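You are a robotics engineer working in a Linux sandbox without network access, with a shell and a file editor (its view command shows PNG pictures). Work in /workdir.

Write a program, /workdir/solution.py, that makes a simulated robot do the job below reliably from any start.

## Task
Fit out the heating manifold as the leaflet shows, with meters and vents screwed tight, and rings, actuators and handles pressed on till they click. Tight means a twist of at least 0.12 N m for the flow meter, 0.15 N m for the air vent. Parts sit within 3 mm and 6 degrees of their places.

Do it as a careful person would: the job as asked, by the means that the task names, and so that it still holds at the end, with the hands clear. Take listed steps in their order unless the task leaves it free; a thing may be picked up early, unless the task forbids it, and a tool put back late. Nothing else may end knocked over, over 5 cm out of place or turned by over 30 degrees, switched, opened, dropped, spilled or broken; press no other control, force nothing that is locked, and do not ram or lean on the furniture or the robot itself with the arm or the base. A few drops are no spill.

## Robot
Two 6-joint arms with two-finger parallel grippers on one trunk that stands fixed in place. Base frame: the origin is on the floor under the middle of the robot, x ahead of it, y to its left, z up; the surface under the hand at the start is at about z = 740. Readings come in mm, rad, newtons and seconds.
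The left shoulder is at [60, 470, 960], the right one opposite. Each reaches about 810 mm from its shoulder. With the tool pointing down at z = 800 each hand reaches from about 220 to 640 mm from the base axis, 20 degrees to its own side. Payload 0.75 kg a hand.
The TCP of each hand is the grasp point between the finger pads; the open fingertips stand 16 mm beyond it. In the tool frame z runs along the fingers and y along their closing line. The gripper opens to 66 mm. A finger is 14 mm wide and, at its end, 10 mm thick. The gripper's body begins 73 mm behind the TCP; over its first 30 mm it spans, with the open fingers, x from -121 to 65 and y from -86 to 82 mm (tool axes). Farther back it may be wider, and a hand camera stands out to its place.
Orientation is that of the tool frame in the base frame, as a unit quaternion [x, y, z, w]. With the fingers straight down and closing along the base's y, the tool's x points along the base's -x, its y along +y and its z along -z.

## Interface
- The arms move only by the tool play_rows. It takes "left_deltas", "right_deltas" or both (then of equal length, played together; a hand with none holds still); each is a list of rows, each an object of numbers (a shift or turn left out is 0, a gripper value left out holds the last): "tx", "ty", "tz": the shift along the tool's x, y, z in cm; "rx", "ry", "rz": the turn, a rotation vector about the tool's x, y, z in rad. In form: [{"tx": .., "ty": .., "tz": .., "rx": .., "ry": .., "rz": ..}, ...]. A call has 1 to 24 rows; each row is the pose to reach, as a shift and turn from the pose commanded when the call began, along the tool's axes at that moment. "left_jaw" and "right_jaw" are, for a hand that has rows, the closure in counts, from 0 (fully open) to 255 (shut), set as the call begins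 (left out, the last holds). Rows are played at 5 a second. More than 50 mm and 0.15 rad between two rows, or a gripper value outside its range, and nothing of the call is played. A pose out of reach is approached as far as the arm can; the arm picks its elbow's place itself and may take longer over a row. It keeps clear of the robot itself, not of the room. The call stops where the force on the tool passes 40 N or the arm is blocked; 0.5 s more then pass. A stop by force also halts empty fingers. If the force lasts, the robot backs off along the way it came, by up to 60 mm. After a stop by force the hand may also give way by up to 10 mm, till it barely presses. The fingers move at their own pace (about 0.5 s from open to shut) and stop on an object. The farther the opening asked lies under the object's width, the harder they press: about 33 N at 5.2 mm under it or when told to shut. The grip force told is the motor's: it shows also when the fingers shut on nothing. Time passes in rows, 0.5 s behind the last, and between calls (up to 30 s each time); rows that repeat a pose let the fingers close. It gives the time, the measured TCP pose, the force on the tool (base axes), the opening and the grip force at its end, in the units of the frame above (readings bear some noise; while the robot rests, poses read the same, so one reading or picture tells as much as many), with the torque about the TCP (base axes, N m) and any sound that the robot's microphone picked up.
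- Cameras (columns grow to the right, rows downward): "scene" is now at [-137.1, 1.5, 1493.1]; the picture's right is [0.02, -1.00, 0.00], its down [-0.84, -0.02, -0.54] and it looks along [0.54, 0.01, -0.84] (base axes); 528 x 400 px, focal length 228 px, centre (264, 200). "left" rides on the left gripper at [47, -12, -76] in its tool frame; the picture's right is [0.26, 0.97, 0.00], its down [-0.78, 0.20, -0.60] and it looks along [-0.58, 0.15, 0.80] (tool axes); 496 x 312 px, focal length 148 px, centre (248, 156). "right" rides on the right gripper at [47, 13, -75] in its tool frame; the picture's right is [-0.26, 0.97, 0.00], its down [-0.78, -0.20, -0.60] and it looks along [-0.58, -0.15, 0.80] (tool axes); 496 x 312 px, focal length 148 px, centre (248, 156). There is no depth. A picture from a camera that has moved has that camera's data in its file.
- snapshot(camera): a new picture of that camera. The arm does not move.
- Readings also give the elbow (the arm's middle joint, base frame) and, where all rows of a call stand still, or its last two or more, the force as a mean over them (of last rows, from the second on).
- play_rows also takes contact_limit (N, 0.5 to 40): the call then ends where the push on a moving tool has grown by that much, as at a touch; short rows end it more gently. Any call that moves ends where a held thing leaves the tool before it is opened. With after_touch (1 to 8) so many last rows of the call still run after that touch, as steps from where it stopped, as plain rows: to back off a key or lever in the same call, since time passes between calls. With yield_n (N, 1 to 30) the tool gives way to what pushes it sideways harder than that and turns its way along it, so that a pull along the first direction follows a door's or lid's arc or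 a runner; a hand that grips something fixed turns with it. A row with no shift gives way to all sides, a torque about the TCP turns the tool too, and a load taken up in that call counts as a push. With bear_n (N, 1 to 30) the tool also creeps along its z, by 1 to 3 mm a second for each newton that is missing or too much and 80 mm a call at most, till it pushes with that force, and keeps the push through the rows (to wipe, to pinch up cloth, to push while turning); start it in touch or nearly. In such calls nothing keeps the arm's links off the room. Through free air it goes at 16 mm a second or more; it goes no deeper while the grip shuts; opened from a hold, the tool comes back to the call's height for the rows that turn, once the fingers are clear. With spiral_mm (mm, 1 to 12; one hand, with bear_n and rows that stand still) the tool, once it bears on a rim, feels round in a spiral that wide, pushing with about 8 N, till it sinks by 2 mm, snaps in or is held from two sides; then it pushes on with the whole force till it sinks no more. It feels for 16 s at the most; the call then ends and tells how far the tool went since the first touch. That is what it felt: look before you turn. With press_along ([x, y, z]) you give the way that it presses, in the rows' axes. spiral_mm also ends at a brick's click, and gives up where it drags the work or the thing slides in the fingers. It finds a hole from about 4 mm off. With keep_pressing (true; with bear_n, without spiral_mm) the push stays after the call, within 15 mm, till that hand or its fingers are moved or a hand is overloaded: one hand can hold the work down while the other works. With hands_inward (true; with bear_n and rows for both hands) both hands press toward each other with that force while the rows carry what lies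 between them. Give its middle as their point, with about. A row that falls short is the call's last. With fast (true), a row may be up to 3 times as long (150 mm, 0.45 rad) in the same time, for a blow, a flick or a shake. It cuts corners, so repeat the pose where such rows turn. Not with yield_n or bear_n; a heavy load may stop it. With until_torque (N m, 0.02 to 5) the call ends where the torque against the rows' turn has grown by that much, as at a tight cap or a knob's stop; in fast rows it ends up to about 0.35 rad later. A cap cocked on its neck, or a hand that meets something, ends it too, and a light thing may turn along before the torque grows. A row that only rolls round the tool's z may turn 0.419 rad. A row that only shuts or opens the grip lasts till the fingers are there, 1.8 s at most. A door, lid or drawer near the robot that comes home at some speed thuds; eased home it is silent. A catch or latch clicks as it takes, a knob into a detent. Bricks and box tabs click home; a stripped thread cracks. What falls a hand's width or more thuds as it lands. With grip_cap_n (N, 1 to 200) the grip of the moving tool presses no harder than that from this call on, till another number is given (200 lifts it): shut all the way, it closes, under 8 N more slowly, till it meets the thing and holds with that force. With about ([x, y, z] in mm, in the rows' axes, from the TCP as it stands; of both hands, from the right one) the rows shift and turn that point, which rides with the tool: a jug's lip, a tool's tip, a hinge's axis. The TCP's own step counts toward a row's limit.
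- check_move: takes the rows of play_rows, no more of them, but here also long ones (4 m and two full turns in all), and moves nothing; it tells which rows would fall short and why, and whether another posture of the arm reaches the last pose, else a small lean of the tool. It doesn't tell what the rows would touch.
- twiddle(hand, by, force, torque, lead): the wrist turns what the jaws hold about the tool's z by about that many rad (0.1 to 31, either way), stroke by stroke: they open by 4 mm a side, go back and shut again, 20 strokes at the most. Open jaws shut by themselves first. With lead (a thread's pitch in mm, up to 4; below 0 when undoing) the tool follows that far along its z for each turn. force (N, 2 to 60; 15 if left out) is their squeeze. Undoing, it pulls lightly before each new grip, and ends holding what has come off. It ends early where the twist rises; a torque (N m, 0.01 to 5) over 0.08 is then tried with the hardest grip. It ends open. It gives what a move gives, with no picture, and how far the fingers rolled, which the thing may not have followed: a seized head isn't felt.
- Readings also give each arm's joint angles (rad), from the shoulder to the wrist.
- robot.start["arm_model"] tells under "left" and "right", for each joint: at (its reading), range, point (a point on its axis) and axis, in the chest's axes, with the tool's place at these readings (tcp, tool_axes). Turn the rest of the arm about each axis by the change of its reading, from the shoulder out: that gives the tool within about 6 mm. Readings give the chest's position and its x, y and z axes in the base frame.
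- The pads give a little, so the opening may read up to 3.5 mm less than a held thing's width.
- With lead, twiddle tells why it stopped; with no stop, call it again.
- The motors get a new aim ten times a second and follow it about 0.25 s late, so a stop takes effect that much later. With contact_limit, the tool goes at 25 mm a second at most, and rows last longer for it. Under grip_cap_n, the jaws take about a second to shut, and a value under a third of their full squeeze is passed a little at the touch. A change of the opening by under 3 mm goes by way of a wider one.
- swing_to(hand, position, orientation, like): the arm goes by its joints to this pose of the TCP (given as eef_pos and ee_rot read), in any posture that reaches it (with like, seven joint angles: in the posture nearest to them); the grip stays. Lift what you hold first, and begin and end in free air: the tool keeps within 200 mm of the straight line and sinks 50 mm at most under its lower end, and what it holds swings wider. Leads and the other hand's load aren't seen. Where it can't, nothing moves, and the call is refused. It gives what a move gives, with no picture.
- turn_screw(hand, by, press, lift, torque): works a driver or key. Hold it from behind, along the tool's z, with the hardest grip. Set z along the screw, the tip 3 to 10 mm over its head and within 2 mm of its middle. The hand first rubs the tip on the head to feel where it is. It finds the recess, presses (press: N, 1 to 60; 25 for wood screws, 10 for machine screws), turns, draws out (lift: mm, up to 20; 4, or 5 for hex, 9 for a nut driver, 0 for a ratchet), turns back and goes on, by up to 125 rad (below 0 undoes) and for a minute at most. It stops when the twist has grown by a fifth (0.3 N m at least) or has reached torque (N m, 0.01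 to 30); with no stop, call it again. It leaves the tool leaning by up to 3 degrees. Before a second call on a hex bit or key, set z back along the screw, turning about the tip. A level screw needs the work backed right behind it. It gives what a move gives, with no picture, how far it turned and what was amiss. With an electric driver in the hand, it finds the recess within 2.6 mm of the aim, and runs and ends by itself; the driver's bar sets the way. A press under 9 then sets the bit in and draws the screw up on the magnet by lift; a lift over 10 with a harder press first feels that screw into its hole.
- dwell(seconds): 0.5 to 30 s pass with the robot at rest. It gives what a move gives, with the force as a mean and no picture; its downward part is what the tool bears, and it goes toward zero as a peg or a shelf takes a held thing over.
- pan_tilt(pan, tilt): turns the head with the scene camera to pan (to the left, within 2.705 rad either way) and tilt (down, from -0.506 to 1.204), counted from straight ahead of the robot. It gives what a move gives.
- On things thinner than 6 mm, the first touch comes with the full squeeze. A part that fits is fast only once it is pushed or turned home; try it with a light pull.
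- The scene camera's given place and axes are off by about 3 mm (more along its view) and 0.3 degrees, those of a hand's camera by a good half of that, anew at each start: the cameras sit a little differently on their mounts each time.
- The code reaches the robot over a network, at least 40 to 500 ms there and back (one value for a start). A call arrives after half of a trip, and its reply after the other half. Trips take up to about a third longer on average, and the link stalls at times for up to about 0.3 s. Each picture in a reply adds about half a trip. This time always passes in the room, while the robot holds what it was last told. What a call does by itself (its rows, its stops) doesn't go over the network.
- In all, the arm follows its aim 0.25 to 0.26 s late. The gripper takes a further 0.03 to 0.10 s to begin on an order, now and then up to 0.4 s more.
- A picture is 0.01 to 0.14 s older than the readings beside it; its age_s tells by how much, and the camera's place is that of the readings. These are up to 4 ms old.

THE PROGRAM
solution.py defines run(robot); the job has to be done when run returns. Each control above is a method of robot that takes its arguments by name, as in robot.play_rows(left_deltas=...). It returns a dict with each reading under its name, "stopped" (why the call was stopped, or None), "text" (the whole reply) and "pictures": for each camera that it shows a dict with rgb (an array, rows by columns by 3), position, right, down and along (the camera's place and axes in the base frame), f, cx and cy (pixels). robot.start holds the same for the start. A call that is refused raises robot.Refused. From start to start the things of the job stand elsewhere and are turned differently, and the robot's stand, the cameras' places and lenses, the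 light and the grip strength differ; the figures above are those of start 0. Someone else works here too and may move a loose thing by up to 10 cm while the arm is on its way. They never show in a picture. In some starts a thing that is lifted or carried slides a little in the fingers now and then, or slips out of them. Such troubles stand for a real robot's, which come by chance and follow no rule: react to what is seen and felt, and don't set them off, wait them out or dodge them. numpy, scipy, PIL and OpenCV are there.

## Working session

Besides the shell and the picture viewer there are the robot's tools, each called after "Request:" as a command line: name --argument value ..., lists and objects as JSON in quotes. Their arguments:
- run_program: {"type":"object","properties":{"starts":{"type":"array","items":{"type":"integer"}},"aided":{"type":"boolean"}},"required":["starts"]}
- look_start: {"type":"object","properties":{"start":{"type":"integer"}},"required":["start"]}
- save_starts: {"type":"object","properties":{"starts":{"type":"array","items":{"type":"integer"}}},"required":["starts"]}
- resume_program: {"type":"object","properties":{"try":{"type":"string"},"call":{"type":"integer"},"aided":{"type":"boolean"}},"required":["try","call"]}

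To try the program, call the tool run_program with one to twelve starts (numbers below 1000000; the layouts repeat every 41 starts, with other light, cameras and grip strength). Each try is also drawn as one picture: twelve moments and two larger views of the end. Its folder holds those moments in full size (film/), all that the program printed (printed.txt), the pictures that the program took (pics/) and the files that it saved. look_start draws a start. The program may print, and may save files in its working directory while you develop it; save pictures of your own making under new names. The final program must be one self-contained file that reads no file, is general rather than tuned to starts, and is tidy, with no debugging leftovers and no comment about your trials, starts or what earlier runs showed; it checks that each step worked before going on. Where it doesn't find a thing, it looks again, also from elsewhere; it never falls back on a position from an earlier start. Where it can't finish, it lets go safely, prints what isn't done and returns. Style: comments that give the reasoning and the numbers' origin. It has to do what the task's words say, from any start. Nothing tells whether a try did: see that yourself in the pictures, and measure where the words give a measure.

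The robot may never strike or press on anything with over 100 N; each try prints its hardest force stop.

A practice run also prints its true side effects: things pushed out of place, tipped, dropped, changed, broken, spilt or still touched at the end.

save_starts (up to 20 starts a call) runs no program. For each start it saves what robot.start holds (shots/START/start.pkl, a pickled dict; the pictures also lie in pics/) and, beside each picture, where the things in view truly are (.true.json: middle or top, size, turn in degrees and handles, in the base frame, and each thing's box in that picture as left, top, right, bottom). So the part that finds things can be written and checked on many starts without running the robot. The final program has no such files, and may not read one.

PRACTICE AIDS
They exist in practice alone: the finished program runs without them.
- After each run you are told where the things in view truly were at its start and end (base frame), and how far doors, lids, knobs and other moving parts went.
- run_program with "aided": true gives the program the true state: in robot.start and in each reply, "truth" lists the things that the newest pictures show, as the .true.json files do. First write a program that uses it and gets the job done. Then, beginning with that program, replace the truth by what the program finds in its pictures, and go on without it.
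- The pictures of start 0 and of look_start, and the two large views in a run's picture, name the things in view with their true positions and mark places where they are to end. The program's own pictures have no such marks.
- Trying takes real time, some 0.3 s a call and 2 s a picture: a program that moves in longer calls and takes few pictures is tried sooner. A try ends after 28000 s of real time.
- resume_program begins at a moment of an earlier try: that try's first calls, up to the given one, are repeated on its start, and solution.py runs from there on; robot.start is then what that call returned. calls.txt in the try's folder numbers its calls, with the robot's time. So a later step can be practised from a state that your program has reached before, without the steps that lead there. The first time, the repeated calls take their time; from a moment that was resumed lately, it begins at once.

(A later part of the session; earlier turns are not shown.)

```bash
cd /workdir; cat src/h_work.py
```

```text
from g_plan import *  # DEV

# ---------------------------------------------------------------- handling a part

class Load:
    """A part between the fingers. They fix its y and keep its axis square to y; it may still slide and swivel."""

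    def __init__(self, kind, held, width):
        self.kind, self.width = kind, width
        self.pose = self.gripped = held       # in the tool frame: as known now, and as expected from the grip
        self.spreads = np.array([0.9, 0.9, 0.03])

    def moved(self, change):
        """The gripped pose after a slide along the tool's x and z and a swivel about its y."""
        return pose(self.gripped[:3, 3] + [change[0], 0, change[1]], turn(change[2] * EY) @ self.gripped[:3, :3])

    def observe(self, eyes, view):
        """Corrects the pose by a picture; returns whether that showed the part."""
        guesses = [view.tool @ t for t in (self.pose, self.moved([0, 8, 0]), self.moved([0, 0, 0.4]), self.moved([0, 0, -0.4]))]
        sightings = eyes.refine(view, [Sighting(self.kind.index, t[:3, 3], t[:3, 2], t[:3, 1]) for t in guesses], 3)
        s = sightings[0] if sightings[0].seen > 0.8 else max(sightings, key=lambda s: s.seen)
        if s.seen < 0.4:
            return False
        axes, expected = view.tool[:3, :3], view.tool @ self.gripped
        slides, swivel = axes[:, [0, 2]], np.cross(axes[:, 1], expected[:3, 2])
        axis = -s.axis if self.kind is RING and s.axis @ expected[:3, 2] < 0 else s.axis
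        weight = np.zeros((3, 3))
        weight[:2, :2], weight[2, 2] = slides.T @ s.weight @ slides, swivel @ s.axis_weight @ swivel + 1e-3
        seen = np.append(np.linalg.solve(weight[:2, :2], slides.T @ s.weight @ (s.middle - expected[:3, 3])),
                         np.arctan2(axis @ swivel, axis @ expected[:3, 2]))
        if misfit(seen, np.linalg.inv(np.linalg.inv(weight) + np.diag(self.spreads ** 2))) > 20:
            self.spreads = np.array([5.0, 5.0, 0.25])      # it has slid, so the picture knows better
        self.pose = self.moved(np.linalg.solve(weight + np.diag(self.spreads ** -2), weight @ seen))
        return True


class Hands:
    """The steps that the job is made of. Each checks its outcome and raises Trouble if that is wrong."""

    def __init__(self, robot):
        self.robot, self.scene = robot, Scene()
        self.arms = [Arm(robot, "left"), Arm(robot, "right")]
        self.planner = Planner(self.scene, self.arms)
        self.parked = set()
        self.last_seen = {}      # for each kind, where a part of it was last in a hand

    # -------- getting there

    def way_up(self, arm, q, heights):
        """Joint readings from q upward, 10 mm apart, and the index of the first from which the hand may travel."""
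        poses = shifted(arm.true(q), np.arange(10, 260, 10)[:, None] * EZ)
        ups = arm.joints(poses)
        straight = np.cumprod(arm.reaches(poses) & (ups[:, 2] > 0.4) & (np.abs(ups - np.vstack([q, ups[:-1]])) < 0.3).all(1))
        way = np.vstack([q, ups[straight > 0]])
        # Where the arm is too short to go on straight up, the shoulder lifts it as a whole.
        way = np.vstack([way, way[-1] - np.outer(0.016 * np.arange(1, 31), np.eye(6)[1])])
        free = heights.free_to_travel(arm.true(way), arm)
        return way, int(free.argmax()) if free.any() else len(way) - 1

    def travel(self, arm, goal, descend=True):
        """Goes up, over and (with descend) straight down to a pose; the other arm first makes way."""
        for other in self.arms:
            if other is not arm:
                self.park(other)
        self.parked.discard(arm)
        self.go_over(arm, goal, descend)

    def go_over(self, arm, goal, descend):
        if not arm.reaches(goal):
            raise Trouble("a pose is out of reach")
        heights = Heights(self.scene.solids())
        (up, i), (down, j) = (self.way_up(arm, q, heights) for q in (arm.q, arm.joints(goal)))
        for extra in range(0, 30, 2):
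            rise, fall = up[:i + extra + 1], down[:j + extra + 1]
            over = np.linspace(rise[-1], fall[-1], 40)
            if heights.free_to_travel(arm.true(over), arm).all():
                break
        else:
            raise Trouble("there is no free way")
        distances, rotations = apart(arm.true(over[:-1]), arm.true(over[1:]))
        over = np.linspace(over[0], over[-1], int(max(distances.max() / 32, rotations.max() / 0.1) * 39) + 2)
        # The top is held for a row, so that the lagging arm doesn't cut the corner on its way down.
        fall = fall if descend else fall[j:]
        stopped = arm.follow(np.vstack([rise[2::2], over, *([fall[-1], fall[:-1:2][::-1]] if len(fall) > 1 else [])]))
        self.feel_load(arm)
        if stopped:
            raise Trouble("the way was stopped: %s" % stopped)

    def park(self, arm):
        """High up in front of its own shoulder, an arm is clear of the other one and of everything on the table."""
        if arm not in self.parked:
            self.go_over(arm, pointing_down([330, arm.shoulder[1] * 1.06, 1060]), True)
            self.parked.add(arm)

    def hover(self, arm, goal):
        """Goes to where the hand's camera has a good view of what lies at the goal, and takes a picture."""
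        backed = [shifted(goal, -back * goal[:3, 2]) for back in (70, 45, 20, 0)]
        self.travel(arm, next((t for t in backed if arm.reaches(t)), goal), descend=False)
        return arm.look()

    def look_over(self, point, yaw=0.0, back=0.0, arm=None, search=True):
        """Takes in a picture of a point from above. With yaw 0 the camera looks away from the arm's shoulder."""
        arm = arm or min(self.arms, key=lambda arm: norm(arm.shoulder - point))
        outward = unit((point - arm.shoulder) * [1, 1, 0])
        yaw += np.arctan2(*outward[1::-1])
        # The camera looks 36 degrees past the fingers, so they hang before the point; if that is too far out, nearer in.
        poses = np.array([pointing_down([*(point - back * heading(yaw) - inward * outward)[:2], max(point[2] + 90, TABLE_Z + 135)],
                                        yaw, lean * outward) for inward in [*range(0, 200, 20), -40, -80] for lean in (0.0, 0.3)])
        poses = poses[arm.reaches(poses) & (Heights(self.scene.solids()).gap(apply(poses, BODY), 4) > -60)]
        if not len(poses):
            return None
        if not arm.load:
            arm.aim_jaws(FULL_OPENING)
        self.travel(arm, poses[0], descend=False)
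        view = arm.look()
        self.scene.observe(view, search)
        return view

    def rise(self, arm):
        """Goes straight up till the hand is free to travel; returns why it was stopped, or None."""
        way, top = self.way_up(arm, arm.q, Heights(self.scene.solids()))
        return arm.follow(way[np.r_[1:top:2, top]]) if top else None

    # -------- taking and leaving

    def feel_load(self, arm):
        if arm.load and arm.opening < 3:
            kind, arm.load = arm.load.kind, None
            self.last_seen[kind] = arm.tool[:3, 3] * [1, 1, 0] + TABLE_Z * EZ
            raise Trouble("the %s slipped out" % kind.name)

    def best_tool(self, arm, heights, frames, held, span, rise=60 * EZ):
        """Of the frames that a part may take, the one that suits the hand best, and the opening to work with."""
        tools = frames @ inverse(held)
        for eased in range(3):
            costs = self.planner.rate([arm], heights, tools, span, rise, eased)[0] + 0.1 * apart(tools, arm.tool)[1]
            best = costs.argmin()
            if np.isfinite(costs[best]):
                room = heights.room(tools[best:best + 1], span, eased)[0]
                return frames[best], min(span + 2 * heights.PLAY[room - 1], FULL_OPENING)
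        raise Trouble("there is no room for the hand")

    def sight(self, thing, view):
        """Takes in a picture that has to show the thing."""
        before = thing.sightings[-1]
        self.scene.observe(view)
        if thing.sightings[-1] is before or thing not in self.scene.things:
            thing.belief -= 1
            self.scene.tidy()
            raise Trouble("the %s isn't where it was" % thing.kind.name)

    def pick(self, plan):
        arm, thing, kind = plan.arm, plan.thing, plan.thing.kind
        grasp, held, width, span, _ = plan.grasp
        seat = self.scene.seat_around(thing)
        self.last_seen[kind] = thing.middle

        def choose(frames):
            if not len(frames):
                raise Trouble("the %s lies otherwise than it seemed" % kind.name)
            return self.best_tool(arm, Heights(self.scene.solids([thing], seat)), frames, inverse(grasp), span,
                                  self.planner.rise_from(seat) if seat else 60 * EZ)

        arm.aim_jaws(FULL_OPENING)
        view = self.hover(arm, plan.frame @ grasp)
        thing.doubt()
        self.sight(thing, view)
        frame, _ = choose(frames_of(kind, thing.pose))
        # A second look from just over the part: it is sharper, and someone may have moved the part meanwhile.
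        tips = finger_points(frame @ grasp, width)[:, 2].min()
        self.travel(arm, shifted(frame @ grasp, max(apply(frame, kind.points)[:, 2].max() + 8 - tips, 22) * EZ))
        self.sight(thing, arm.look())
        frames = frames_of(kind, thing.pose)
        frame, opening = choose(frames[apart(frames, frame)[1] < 0.45])
        goal = frame @ grasp
        # Should this fail, the next plan will rather try another way.
        self.planner.setbacks.append(goal)
        arm.aim_jaws(opening)
        arm.settle(shifted(goal, (arm.tool[2, 3] - goal[2, 3]) * EZ), EZ, 1.0)
        if arm.opening > opening + 2:
            arm.stay()
        stopped = arm.move(goal, 8)
        if not stopped:
            arm.settle(goal, EZ, 1.0)
        if stopped or arm.tool[2, 3] - goal[2, 3] > 3.5:
            raise Trouble("the fingers met something on their way to the %s" % kind.name)
        arm.grip(0)
        # The pads give by up to 3.5 mm, and a hexagon is 3.5 mm narrower over its flats.
        if not -5.5 < arm.opening - width < 2.5:
            closed = arm.opening
            arm.grip(opening)
            raise Trouble("the fingers closed to %.0f mm on the %s, not to %.0f" % (closed, kind.name, width))
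        # Closing squares the part up with the pads; what remains of the hand's miss is a slide and a swivel.
        load, missed = Load(kind, inverse(held), width), inverse(arm.tool) @ goal @ inverse(held)
        slide, swivel = missed[:3, 3] - load.pose[:3, 3], rotvec(missed[:3, :3] @ load.pose[:3, :3].T)[1]
        load.pose = load.gripped = load.moved([slide[0], slide[2], swivel])
        if thing.axis[2] < 0.999 or span != width:
            load.spreads = np.array([1.3, 1.3, 0.07])
        arm.load = load
        self.scene.forget(thing)
        self.lift(arm, seat)
        self.planner.setbacks.pop()

    def drag(self, plan):
        """The pads grip better than the table does, so a part under a pressing fingertip comes along."""
        arm, thing, planned = plan.arm, plan.thing, plan.thing.middle
        arm.aim_jaws(FULL_OPENING)
        self.travel(arm, shifted(plan.start, 25 * EZ))
        thing.doubt()
        self.sight(thing, arm.look())
        start = shifted(plan.start, thing.middle - planned)
        self.planner.setbacks.append(start)
        arm.grip(0)
        arm.move(shifted(start, 6 * EZ), 6)
        arm.settle(shifted(start, 6 * EZ), EZ, 1.0)
        path = arm.joints(shifted(start, np.r_[np.zeros(5), np.linspace(0, 1, 15)][:, None] * plan.shift + 2 * EZ))
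        arm.follow(path, bear_n=3, press_along=(-start[2, :3]).tolist())
        self.rise(arm)
        self.scene.forget(thing)
        self.look_over(thing.middle + plan.shift / 2)

    def lift(self, arm, seat):
        """Takes the load up, first drawing it out of a seat or from under the manifold if it lies there."""
        if seat:
            shifts = [(seat.entry + seat.guide + 10) * self.scene.seat_pose(seat)[:3, 2]]
        else:
            heights, points = Heights(self.scene.solids()), apply(arm.tool @ arm.load.pose, arm.load.kind.points)
            shifts = [reach * heading(azimuth) for reach in range(0, 70, 10) for azimuth in np.arange(12) * 30 * DEG]
            shift = next((s for s in shifts if heights.gap(points + s + 45 * EZ, 0) > 0 and self.planner.rate(
                [arm], heights, shifted(arm.tool, s + 15 * EZ)[None], arm.load.width, 45 * EZ, 1) < np.inf), 0 * EZ)
            shifts = [15 * EZ, shift + 15 * EZ] if shift.any() else [24 * EZ]
        stopped = any(arm.move(goal, 8) for goal in [shifted(arm.tool, s) for s in shifts]) or self.rise(arm)
        self.feel_load(arm)
        if stopped:
            raise Trouble("the lift was stopped: %s" % arm.reply["stopped"])

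    def let_go(self, arm, opening):
        arm.restate_command()
        arm.grip(opening)
        arm.load = None

    def set_down(self, arm, rest):
        load, kind = arm.load, arm.load.kind
        frame, _ = self.best_tool(arm, Heights(self.scene.solids()), frames_of(kind, rest), load.pose, load.width)
        view = self.hover(arm, frame @ inverse(load.pose))
        self.scene.observe(view)
        load.observe(self.scene.eyes, view)
        heights = Heights(self.scene.solids())
        if heights.gap(apply(rest, kind.points), 2) < -2:
            raise Trouble("the place for the %s is taken" % kind.name)
        frame, opening = self.best_tool(arm, heights, frames_of(kind, rest), load.pose, load.width)
        goal = frame @ inverse(load.pose)
        self.travel(arm, shifted(goal, 14 * EZ))
        # The soft arm turns 1.5 mm too many into a touch of 2 N or so.
        if not arm.move(shifted(goal, -1.5 * EZ), 4) and arm.tool[2, 3] > goal[2, 3] + 1.8:
            arm.settle(goal, EZ, 4.0)
        self.feel_load(arm)
        self.let_go(arm, opening + 4)
        self.scene.expect(kind, rest)
        self.last_seen[kind] = rest[:3, 3]
        self.rise(arm)

    def put_away(self, arm, avoid=None):
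        """Sets the load down at the best place that its grip allows."""
        load, kind, heights = arm.load, arm.load.kind, Heights(self.scene.solids())
        places = self.planner.resting_places(heights, kind, kind.rests, arm, avoid)
        # At worst it is let go just as it hangs under upright fingers, when these or it are nearly down.
        for cost, rest in places[::3]:
            hanging = pointing_down(0 * EZ, np.arctan2(*(rest[:3, 3] - arm.shoulder)[1::-1])) @ load.pose
            up = max(-apply(hanging, kind.points)[:, 2].min(), FINGER_TIP + 4) - kind.lowest(rest[:3, :3])
            places.append((cost + 8, shifted(hanging, rest[:3, 3] + up * EZ)))
        costs = [cost + self.planner.rate([arm], heights, frames_of(kind, rest) @ inverse(load.pose), load.width).min()
                 for cost, rest in places]
        if not np.isfinite(costs).any():
            raise Trouble("there is no place for the %s" % kind.name)
        self.set_down(arm, places[np.argmin(costs)][1])

    # -------- fitting

    def aim(self, arm, high):
        """Finds the manifold and the load anew in a picture; from high up, the hand looks on till the manifold is sure."""
        view = arm.look()
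        self.scene.observe(view, search=False)
        if arm.load:
            arm.load.observe(self.scene.eyes, view)
        for yaw in (0.0, 1.0, -1.0, 2.0) * high:
            if self.scene.manifold.missed == 0 and self.scene.manifold.agreeing >= 2:
                return
            self.look_over(apply(self.scene.manifold.pose, [[-90, 0, 100]])[0], yaw, 60, arm, search=False)
        if high:
            raise Trouble("the manifold isn't where it was")

    def fit(self, arm, seat):
        scene, load, mouth = self.scene, arm.load, seat.entry + seat.guide

        def goal(out):
            """The tool pose at which the part is this far out of its place."""
            return shifted(scene.manifold.pose @ local, out * axis) @ inverse(load.pose)

        def remaining():
            return (arm.tool @ load.pose - scene.seat_pose(seat))[:3, 3] @ axis

        scene.manifold.doubt(1.0)
        for high in (True, False):
            frame, opening = self.best_tool(arm, Heights(scene.solids(bare=seat)), frames_of(seat.kind, scene.seat_pose(seat)),
                                            load.pose, load.width, self.planner.rise_from(seat))
            local, axis = inverse(scene.manifold.pose) @ frame, frame[:3, 2] * np.sign(frame[:3, 2] @ scene.seat_pose(seat)[:3, 2])
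            self.travel(arm, goal(mouth + 12 + 6 * high), descend=not high)
            self.aim(arm, high)
        arm.move(goal(mouth + 5), 4)
        arm.settle(goal(mouth + 5), axis)
        arm.clicked = False
        self.trace("over", arm, remaining())  # DEV
        # 6 mm too far on a rim are under 10 N on the soft arm, so the way in is tried in such stages.
        for out in sorted({max(out, seat.thread) for out in (mouth - 6, seat.entry - 6, 0)}, reverse=True):
            arm.move(goal(out), 6 if out > seat.entry - 7 and remaining() < mouth else 3)
            self.feel_load(arm)
            self.trace("stage %d" % out, arm, remaining())  # DEV
            if remaining() > out + 3:
                break
        # An upright part that is well into its hole drops the rest of the way; the others have to be pushed home.
        drops = not seat.clicks and seat.kind is not CAP
        near = seat.thread + (0.4 * (seat.entry - seat.thread) if drops else 2.5)
        push = dict(press_along=(-axis @ arm.tool[:3, :3]).tolist())
        if remaining() > near and not arm.clicked:
            arm.stay(2, bear_n=12, spiral_mm=4.5, **push)
            self.trace("spiral", arm, remaining())  # DEV
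        for force in (14, 20, 26) if seat.clicks else () if drops else (8,):
            if not arm.clicked and remaining() < 6:
                arm.stay(6, bear_n=force, **push)
                self.trace("push %d" % force, arm, remaining())  # DEV
        scene.manifold.doubt(1.5)
        self.feel_load(arm)
        if not (arm.clicked if seat.clicks else remaining() < near + 0.5):
            short = remaining()
            self.planner.setbacks.append(goal(0))
            arm.move(goal(mouth + 10), 6)
            load.spreads = np.maximum(load.spreads, [2.0, 2.0, 0.08])
            raise Trouble("the %s stuck %.0f mm short" % (seat.name, short))
        self.let_go(arm, opening)
        seat.filled, seat.done = True, seat.clicks
        self.rise(arm)

    def inspect(self, seat):
        """Makes sure by pictures that a part sits in its place; if it doesn't, it counts as loose again."""
        scene, sightings = self.scene, []
        allowed = 2.6 + 1.6 * seat.thread * (seat.turned < 2 * np.pi)
        for yaw in (0.0, 1.3, -1.3, 2.2):
            view = self.look_over(scene.seat_pose(seat)[:3, 3], yaw, 70, search=False)
            t = scene.seat_pose(seat)
            axis = t[:3, 2]
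            guesses = [Sighting(seat.kind.index, t[:3, 3] + out * axis, axis, t[:3, 1]) for out in (0, 7)]
            s = max(scene.eyes.refine(view, guesses, 3), key=lambda s: s.seen) if view else guesses[0]
            # Where on the seat's axis the part is seen, if it is on that axis.
            out = axis @ s.weight @ (s.middle - t[:3, 3]) / misfit(axis, s.weight)
            self.trace("inspect seen %.2f out %.1f sd %.1f off %.1f tilt %.0f" % (s.seen, out, misfit(axis, s.weight) ** -0.5, misfit(s.middle - t[:3, 3] - out * axis, loosened(s.weight, 1.0)), angle(s.axis, axis) / DEG), seat)  # DEV
            if s.seen > 0.5 and misfit(s.middle - t[:3, 3] - out * axis, loosened(s.weight, 1.0)) < 12 and angle(s.axis, axis) < 0.3:
                sightings.append((out, misfit(axis, s.weight)))
                outs, weights = np.transpose(sightings)
                if np.average(outs, weights=weights) + (yaw < 2) * weights.sum() ** -0.5 < allowed:
                    return
        seat.filled = seat.done = False
        seat.turned, self.last_seen[seat.kind] = 0.0, t[:3, 3]
        scene.expect(seat.kind, t)
        raise Trouble("the %s doesn't sit in its place" % seat.name)

    def stroke_range(self, heights, arm, tool, width):
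        """The joints for the start of the longest clockwise roll that has room, and that roll's length."""
        q = np.tile(arm.joints(tool), (109, 1))
        q[:, 5] = arm.sign * np.linspace(-2.7, 2.7, 109)
        room = heights.room(arm.true(q), width)
        for least in (3, 2, 1):
            # For each roll, how many more follow it without a break.
            runs = np.array([np.cumprod(room[i:i + 55] >= least).sum() for i in range(len(q))])
            if runs.max() > (30 if least > 1 else 8):
                break
        else:
            raise Trouble("there is no room to turn")
        return q[runs.argmax()], 0.05 * (runs.max() - 1)

    def tighten(self, seat):
        """Screws a part down by strokes of the wrist, with the fingers straight over its top."""
        scene, kind = self.scene, seat.kind
        # The width held and the TCP's height over the foot. A meter is held just over its hexagon,
        # since a weak grip slips on its thin tube at little more than the twist that is asked for.
        width, hold = (19.5, 43) if kind is METER else (30.4, 59)

        def grip_point():
            return scene.seat_pose(seat)[:3, 3] + (hold - kind.length / 2) * EZ

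        arm = min(self.arms, key=lambda arm: norm(arm.shoulder - grip_point()))
        q, stroke = self.stroke_range(Heights(scene.solids(bare=seat)), arm, pointing_down(grip_point()), width)
        arm.aim_jaws(FULL_OPENING)
        self.travel(arm, arm.true(q), descend=False)
        self.aim(arm, False)
        goal = pose(grip_point(), arm.true(q)[:3, :3])
        above = shifted(goal, (kind.length + seat.thread + 3 + FINGER_TIP - hold) * EZ)
        arm.grip(width + 8)
        arm.move(above)
        arm.settle(above, EZ, 1.0)
        if not arm.move(goal, 8):
            arm.settle(goal, EZ)
        # The wrist's own friction shows in the torque; the readings while the part is loose tell how much.
        loose, snug, limit = [0.06], [], seat.turned + 4.5 * 2 * np.pi

        def tight():
            """Readings scatter by 0.03 N m, so one has to be far over the mark, a few well over it, or many just over it."""
            return any(len(snug) >= least and np.mean(snug[-count:]) > factor * seat.torque
                       for least, count, factor in ((2, 1, 2.3), (4, 3, 1.6), (12, 8, 1.1)))

        while not tight() and seat.turned < limit and len(snug) < 20:
            arm.grip(0)
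            if abs(arm.opening - width) > 4.5:
                arm.grip(width + 8)
                raise Trouble("the fingers missed the %s" % seat.name)
            left = stroke
            while not tight() and left > 0.05:
                # The thread has three turns; then the twist rises within half a rad, so that bit goes in short steps.
                if snug:
                    went = arm.roll(min(0.12, left), 0.13)
                else:
                    went = arm.roll(left, 0.3 if seat.turned + left < 17 else 0.12, until_torque=seat.torque)
                twist = arm.moment[2] - np.median(loose)
                if arm.reply["stopped"] or twist > 0.6 * seat.torque:
                    snug.append(max(twist, 0))
                elif len(snug) < 3 or max(twist, *snug[-2:]) < 0.6 * seat.torque:
                    loose, snug = loose + [arm.moment[2]], []
                else:
                    snug.append(twist)
                # Fingers that slip for long work their way off the part, so they take it anew after 0.6 rad.
                seat.turned, left = seat.turned + went, min(left - max(went, 0.05), 0.6 if snug else np.inf)
                note("twist", round(seat.turned, 2), round(arm.moment[2], 3), arm.reply["stopped"] and "STOP", arm.reply[arm.side + "_finger_force"], arm.robot.yaw(kind, arm))  # DEV
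            self.let_go(arm, width + 8)
            if not tight():
                arm.roll((q[5] - arm.q[5]) * arm.sign, 0.4)
        scene.manifold.doubt(1.5)
        self.rise(arm)
        if not tight():
            raise Trouble("the %s doesn't get tight" % seat.name)
        if seat.turned < 16:      # too early for three turns: it may be cocked
            self.inspect(seat)

    def trace(self, *words):  # DEV
        pass  # DEV
```

```bash
cd /workdir; cat src/i_job.py; cat devrun.py
```

```text
from h_work import *  # DEV

# ---------------------------------------------------------------- the job

class NotFound(Exception):
    """The kit could not be made out, so nothing more can be done."""


class Job(Hands):
    ATTEMPTS = 14      # troubles that one seat may meet before the job is given up

    def __init__(self, robot):
        super().__init__(robot)
        self.troubles = (Trouble, robot.Refused, np.linalg.LinAlgError)

    # -------- finding everything

    def survey_poses(self, arm, seed, count=16):
        """Varied postures high over the arm's side of the table: the calibration needs every joint moved widely."""
        random, heights, found = np.random.default_rng(seed), Heights(self.scene.solids()), []
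        while len(found) < count:
            position = random.uniform([280, -520 if arm.sign > 0 else -80, 940], [520, 120 if arm.sign > 0 else 440, 1000])
            outward = np.arctan2(*(position - arm.shoulder)[1::-1])
            lean = random.uniform(0, 0.6) * heading(random.uniform(0, 2 * np.pi))
            t = pointing_down(position, outward + random.uniform(-2.6, 2.6), lean)
            ahead = position + t[:3, 2] * (position[2] - TABLE_Z) / -t[2, 2]
            if arm.reaches(t) and abs(arm.joints(t)[3]) < 1.6 and ahead[0] > 300 and heights.free_to_travel(t[None], arm)[0]:
                found.append(arm.joints(t))
        return arm.true(np.array(sorted(found, key=lambda q: q[5])))

    def survey_views(self, seed):
        views = []
        for arm in self.arms:
            for t in self.survey_poses(arm, seed):
                try:
                    self.travel(arm, t)
                    views.append(arm.look())
                except self.troubles as trouble:
                    note("survey:", trouble)
        return views

    def survey(self, calibrating):
        """Finds the kit afresh, at first also calibrating the arms; if that fails, takes more pictures from elsewhere."""
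        views, self.scene.located = [], False
        for seed in range(3):
            views += self.survey_views(seed)
            if calibrating:
                pairs, miss = calibrate(self.arms, views)
                note("calibration: %d pairs agree, to %.2f mm" % (pairs, miss))
                if pairs < 600 or miss > 1.2:
                    continue
                self.scene.table_edge = cloth_edge(views)
            self.scene.things = []
            for view in views:
                self.scene.observe(view)
            if self.scene.locate():
                return
        raise NotFound("the manifold and the board were not found")

    def search(self, kind, attempt):
        """Looks all over the work area, outward from where a part of this kind was last, till a new one turns up."""
        board, manifold = self.scene.board.pose, self.scene.manifold.pose
        points = np.vstack([apply(board, [[x, y, 0] for y in (-200, -60, 80, 220, 340) for x in (-130, 10, 150)]),
                            apply(manifold, [[x, y, 0] for x in (-90, 30, 150) for y in (-140, 0, 130)])])
        known, last = self.scene.parts(kind), self.last_seen.get(kind, board[:3, 3])
        for point in [last] + sorted(points, key=lambda point: norm(point - last)):
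            self.look_over(point, (0.0, 1.6, -1.6, 2.6)[attempt % 4], 30)
            if any(thing.belief > 0.8 and thing not in known for thing in self.scene.parts(kind)):
                return

    # -------- going on

    def advance(self, seat, attempt):
        """Takes the next step toward a finished seat."""
        if seat.filled:
            self.inspect(seat)
            if seat.thread:
                self.tighten(seat)
            seat.done = True
            return
        plan = self.planner.next_step(seat)
        if plan is None:
            things = self.scene.parts(seat.kind)
            for thing in things:
                self.look_over(thing.middle, attempt % 3 - 1.0)
            if not things or attempt > 1:
                self.search(seat.kind, attempt)
            raise Trouble("no %s could be got at" % seat.kind.name)
        note("%s: the %s arm goes for the %s at %s" % (seat.name, plan.arm.side, plan.thing.kind.name, plan.thing.middle.round()))
        if isinstance(plan, Drag):
            self.drag(plan)
            return
        self.pick(plan)
        if plan.rest is not None:
            self.set_down(plan.arm, plan.rest)
        elif plan.seat is None:
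            self.put_away(plan.arm, plan.avoid)
        else:
            try:
                self.fit(plan.arm, seat)
            except Trouble as trouble:
                if not plan.arm.load or self.scene.lost:
                    raise
                note(trouble)
                self.fit(plan.arm, seat)

    def recover(self):
        """Brings the hands back to free air, empty, and looks at what is under them."""
        for arm in self.arms:
            if arm not in self.parked:
                if arm.jaw == 255 and not arm.load:
                    arm.grip(arm.opening + 8)
                self.rise(arm)
        if self.scene.lost:
            self.survey(calibrating=False)
        for arm in self.arms:
            if arm.load:
                self.feel_load(arm)
                self.put_away(arm)
            if arm not in self.parked:
                arm.aim_jaws(FULL_OPENING)
                arm.stay(3)
                self.scene.observe(arm.look())

    def complete(self, seat):
        """Works at a seat till it is done, or has met too many troubles."""
        attempt, shaken = 0, False
        self.planner.setbacks = []
        for _ in range(3 * self.ATTEMPTS):
            if seat.done or attempt == self.ATTEMPTS:
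                break
            try:
                if shaken or self.scene.lost:
                    self.recover()
                    shaken = False
                self.advance(seat, attempt)
            except self.troubles as trouble:
                note(trouble)
                attempt, shaken = attempt + 1, True
        return seat.done

    def work(self):
        self.survey(calibrating=True)
        if all(self.complete(seat) for seat in self.scene.seats):
            # What merely sits in or on its place may have been shifted by the later steps.
            for seat in self.scene.seats:
                if seat.kind in (THERMOMETER, CAP):
                    seat.done = False
                    self.complete(seat)

    def withdraw(self):
        """Leaves the hands empty and clear of the work, whatever has gone before."""
        for _ in range(3):
            try:
                if self.scene.located and any(arm.load or arm.jaw == 255 for arm in self.arms):
                    self.recover()
                for arm in self.arms:
                    self.park(arm)
                return
            except (NotFound, *self.troubles) as trouble:
                note(trouble)


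def run(robot):
    job = Job(robot)
    try:
        job.work()
    except NotFound as trouble:
        note(trouble)
    finally:
        job.withdraw()
        for seat in job.scene.seats:
            if not seat.done:
                print("not done:", seat.name)
"""practice wrapper: logs, records pictures with the truth, checkpoints"""
import os; os.environ['OMP_NUM_THREADS']=os.environ['OPENBLAS_NUM_THREADS']='1'
from dev import *
import a_base,b_arm,c_calib,d_kit,e_net,f_scene,g_plan,h_work,i_job,traceback,copy
from i_job import *
cv2.setNumThreads(1)
NAMES=['flow meter','lock ring','valve insert','valve actuator','air vent','dial thermometer','blue wing handle','red wing handle','inlet cap']
class S: robot=None; job=None; pics=0; board=None; known=[]; off=np.zeros(3)
def dnote(*w): log('[%d p%d t%.0f c%.0f]'%(S.robot.n,S.pics,S.robot.last['clock'],time.process_time()),*w)
for m in (a_base,b_arm,c_calib,d_kit,e_net,f_scene,g_plan,h_work,i_job): m.note=dnote
_look=Arm.look
def look(a):
    v=_look(a); v.truth=S.robot.truth; sc=S.job.scene; S.pics+=1; v.number=S.pics
    with open('views.pkl','ab') as f: pickle.dump(dict(png=cv2.imencode('.png',v.rgb)[1],f=v.f,q=v.q,side=a.side,opening=a.opening,truth=v.truth,call=S.robot.n,tag='near' if sc.located else 'survey',
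        held=a.load and (a.load.kind.index,a.load.gripped,a.load.pose),filled=[s.filled+s.done for s in sc.seats],manifold=copy.copy(sc.manifold.state),boardstate=copy.copy(sc.board.state),
        things=[(t.mark,t.pose,t.belief) for t in sc.things if t.kind]),f)
    return v
Arm.look=look
def truth_propose(eyes,v):
    out=[]; T=list(v.truth)
    if not S.job.scene.located:
        B=pose([S.board[0]-.5,S.board[1],740]); M=B@pose([0,-437,0],turn(-np.pi/2*EZ))
        out+=[Sighting(m,apply(F,[p])[0]) for F,ms in((B,BOARD_MARKS),(M,MANIFOLD_MARKS)) for m,p in [(m,p[:3,3] if p.ndim>1 else p) for m,p in ms]]
    for t in T:
        c=np.array(t['centre'],float)
        if t['name'] in NAMES:
            k=NAMES.index(t['name']); w=heading(np.array(t['yaw']*DEG)); a=t['tilt']*DEG
            if t['tilt']<8 or t['tilt']>172: out.append(Sighting(k,c,EZ*np.sign(np.cos(a)),w))
            elif k in(6,7): out+=[Sighting(k,c,R@EZ,R@w) for R in [turn(heading(np.array(t['yaw']*DEG+np.pi/2*j))*a) for j in range(4)]]
            else: out+=[Sighting(k,c,heading(z)*np.sin(a)+EZ*np.cos(a)) for z in np.arange(6)*np.pi/3]
        elif 'pack' in t['name']: out.append(Sighting(PACK,c))
    if S.leaflet:
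        t=S.leaflet; a=t['yaw']*DEG; e,b=heading(np.array(a)),heading(np.array(a+np.pi/2)); out+=[Sighting(CORNER,np.array(t['centre'])*[1,1,0]-g*e*210-b*96.5+740*EZ,g*e) for g in(1,-1)]
    return [s for s in out if v.shows(s.middle,450)]
def checkpoint(job):
    sc=job.scene; os.makedirs('ck',exist_ok=True)
    st=dict(arms=[(a.shoulder,a.mount,a.unknowns,a.command,a.command_known,a.jaw,a in job.parked) for a in job.arms],seats=[(s.filled,s.done) for s in sc.seats],fix=[(f.state,f.weight) for f in(sc.manifold,sc.board)],edge=sc.table_edge,
            things=[{k:v for k,v in t.__dict__.items() if k not in('scene','kind')} for t in sc.things],board=S.board,leaflet=S.leaflet)
    pickle.dump(st,open('ck/%d.pkl'%S.robot.n,'wb'))
def restore(job,path):
    st=pickle.load(open(path,'rb')); sc=job.scene; S.board,S.leaflet=st['board'],st['leaflet']
    for a,(sh,m,u,c,k,j,p) in zip(job.arms,st['arms']):
        a.shoulder,a.mount=sh,m; a.calibrate(u); a.read(S.robot.start); a.command,a.command_known,a.jaw=c,k,j
        if p: job.parked.add(a)
    for s,(f,d) in zip(sc.seats,st['seats']): s.filled,s.done=f,d
    for f,(s,w) in zip((sc.manifold,sc.board),st['fix']): f.state,f.weight=s,w
    sc.table_edge=st['edge']; sc.located=True
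    for d in st['things']: t=Thing.__new__(Thing); t.__dict__.update(d); t.scene=sc; t.kind=KINDS[t.mark] if t.mark<PORT else None; sc.things.append(t)
def truth_of(kind,p):
    c=[t for t in S.robot.truth or [] if t['name']==NAMES[kind.index]]
    return min(c,key=lambda t:norm(t['centre']-p)) if c else None
Rec.yaw=lambda r,kind,arm:(lambda t:t and (t['yaw'],t['centre'][2]))(truth_of(kind,arm.tool[:3,3]))
def tell(tag,arm):
    if not arm.load: return
    p=(arm.tool@arm.load.pose); t=truth_of(arm.load.kind,p[:3,3]); ch=arm.load.pose[:3,3]-arm.load.gripped[:3,3]
    dnote('  ',tag,'w %.1f'%arm.opening,'slid',ch[[0,2]].round(1),'%.1f'%(apart(arm.load.pose,arm.load.gripped)[1]/DEG),*(('true-est',(t['centre']-p[:3,3]).round(1),'tilt',t['tilt'],'%.0f'%(angle(p[:3,2],EZ)/DEG)) if t else ()))
class DevJob(Job):
    def advance(s,seat,n):
        checkpoint(s)
        if S.robot.n>S.limit or s.scene.seats.index(seat)>=S.seats: raise SystemExit
        super().advance(seat,n)
        if seat.done:
            p=s.scene.seat_pose(seat)[:3,3]; t=truth_of(seat.kind,p); dnote('DONE',seat.name,*(((t['centre']-p).round(1),t['tilt']) if t else ()))
    def trace(s,tag,arm,left=None):
        if left is None:
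            p=s.scene.seat_pose(arm)[:3,3]; t=truth_of(arm.kind,p); dnote('  ',tag,*(((t['centre']-p).round(1),t['tilt']) if t else ()))
        else: tell('%s left %.1f F %s'%(tag,left,arm.force.round()),arm)
    def survey(s,calibrating):
        if S.resume and calibrating: return restore(s,S.resume)
        if not calibrating: dnote('RESURVEY',s.scene.manifold.missed,s.scene.board.missed)
        super().survey(calibrating); sc=s.scene; pickle.dump([(a.shoulder,a.mount,a.unknowns) for a in s.arms],open('cal.pkl','wb'))
        dnote('board',sc.board.state,'manifold',sc.manifold.state,'edge',sc.table_edge,'parts',[len(sc.parts(k)) for k in KINDS],'weak',[(t.mark,t.middle.round().tolist(),round(t.belief,1)) for t in sc.things if t.belief<2],'corner',[(t.middle.round().tolist(),t.axis.round(2).tolist()) for t in sc.things if t.mark==CORNER])
    def aim(s,arm,high):
        super().aim(arm,high); tell('aim marks %d %s'%(s.scene.manifold.agreeing,s.scene.manifold.state*[1,1,57.3]),arm)
    def let_go(s,arm,o): tell('release',arm); super().let_go(arm,o)
def go(robot,resume=None,limit=4000,seats=99,cheat=False):
    t0=time.time(); robot=S.robot=Rec(robot); S.resume,S.limit,S.seats=resume,limit,seats; T=robot.truth or []
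    S.board=next((t['centre'] for t in T if t['name']=='manifold kit board'),None); S.leaflet=next((t for t in T if t['name']=='manifold leaflet'),None)
    if resume: robot.start['pictures']=None; init=Arm.__init__
    if cheat: Eyes.propose=truth_propose
    try:
        if resume:
            def arm_init(a,r,side): a.robot,a.side,a.jaw,a.load,a.clicked=r,side,0,None,False; Kinematics.__init__(a,side,[0,0,0],np.eye(4))
            Arm.__init__=arm_init
        job=S.job=DevJob(robot)
        if not resume:
            if T: robot.pan_tilt(pan=2.5,tilt=0.0); robot.snapshot(camera='scene')
            robot.pan_tilt(pan=-.35,tilt=.8)
            if cheat and (S.board is None or S.leaflet is None):
                for t in json_truth(): S.board=t['centre'] if t['name']=='manifold kit board' else S.board; S.leaflet=t if t['name']=='manifold leaflet' else S.leaflet
        job.work(); job.withdraw()
    except SystemExit: pass
    except Exception: log(traceback.format_exc())
    dnote('END real %.0f s; not done:'%(time.time()-t0),[s.name for s in S.job.scene.seats if not s.done][:2])
def json_truth():
    s=int(os.getcwd().split('start')[-1]); s=100+(s-100)%41; D=pickle.load(open('/workdir/data/A%d.pkl'%s,'rb')); return D['first']+[t for v in D['views'] for t in v['truth']]
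```

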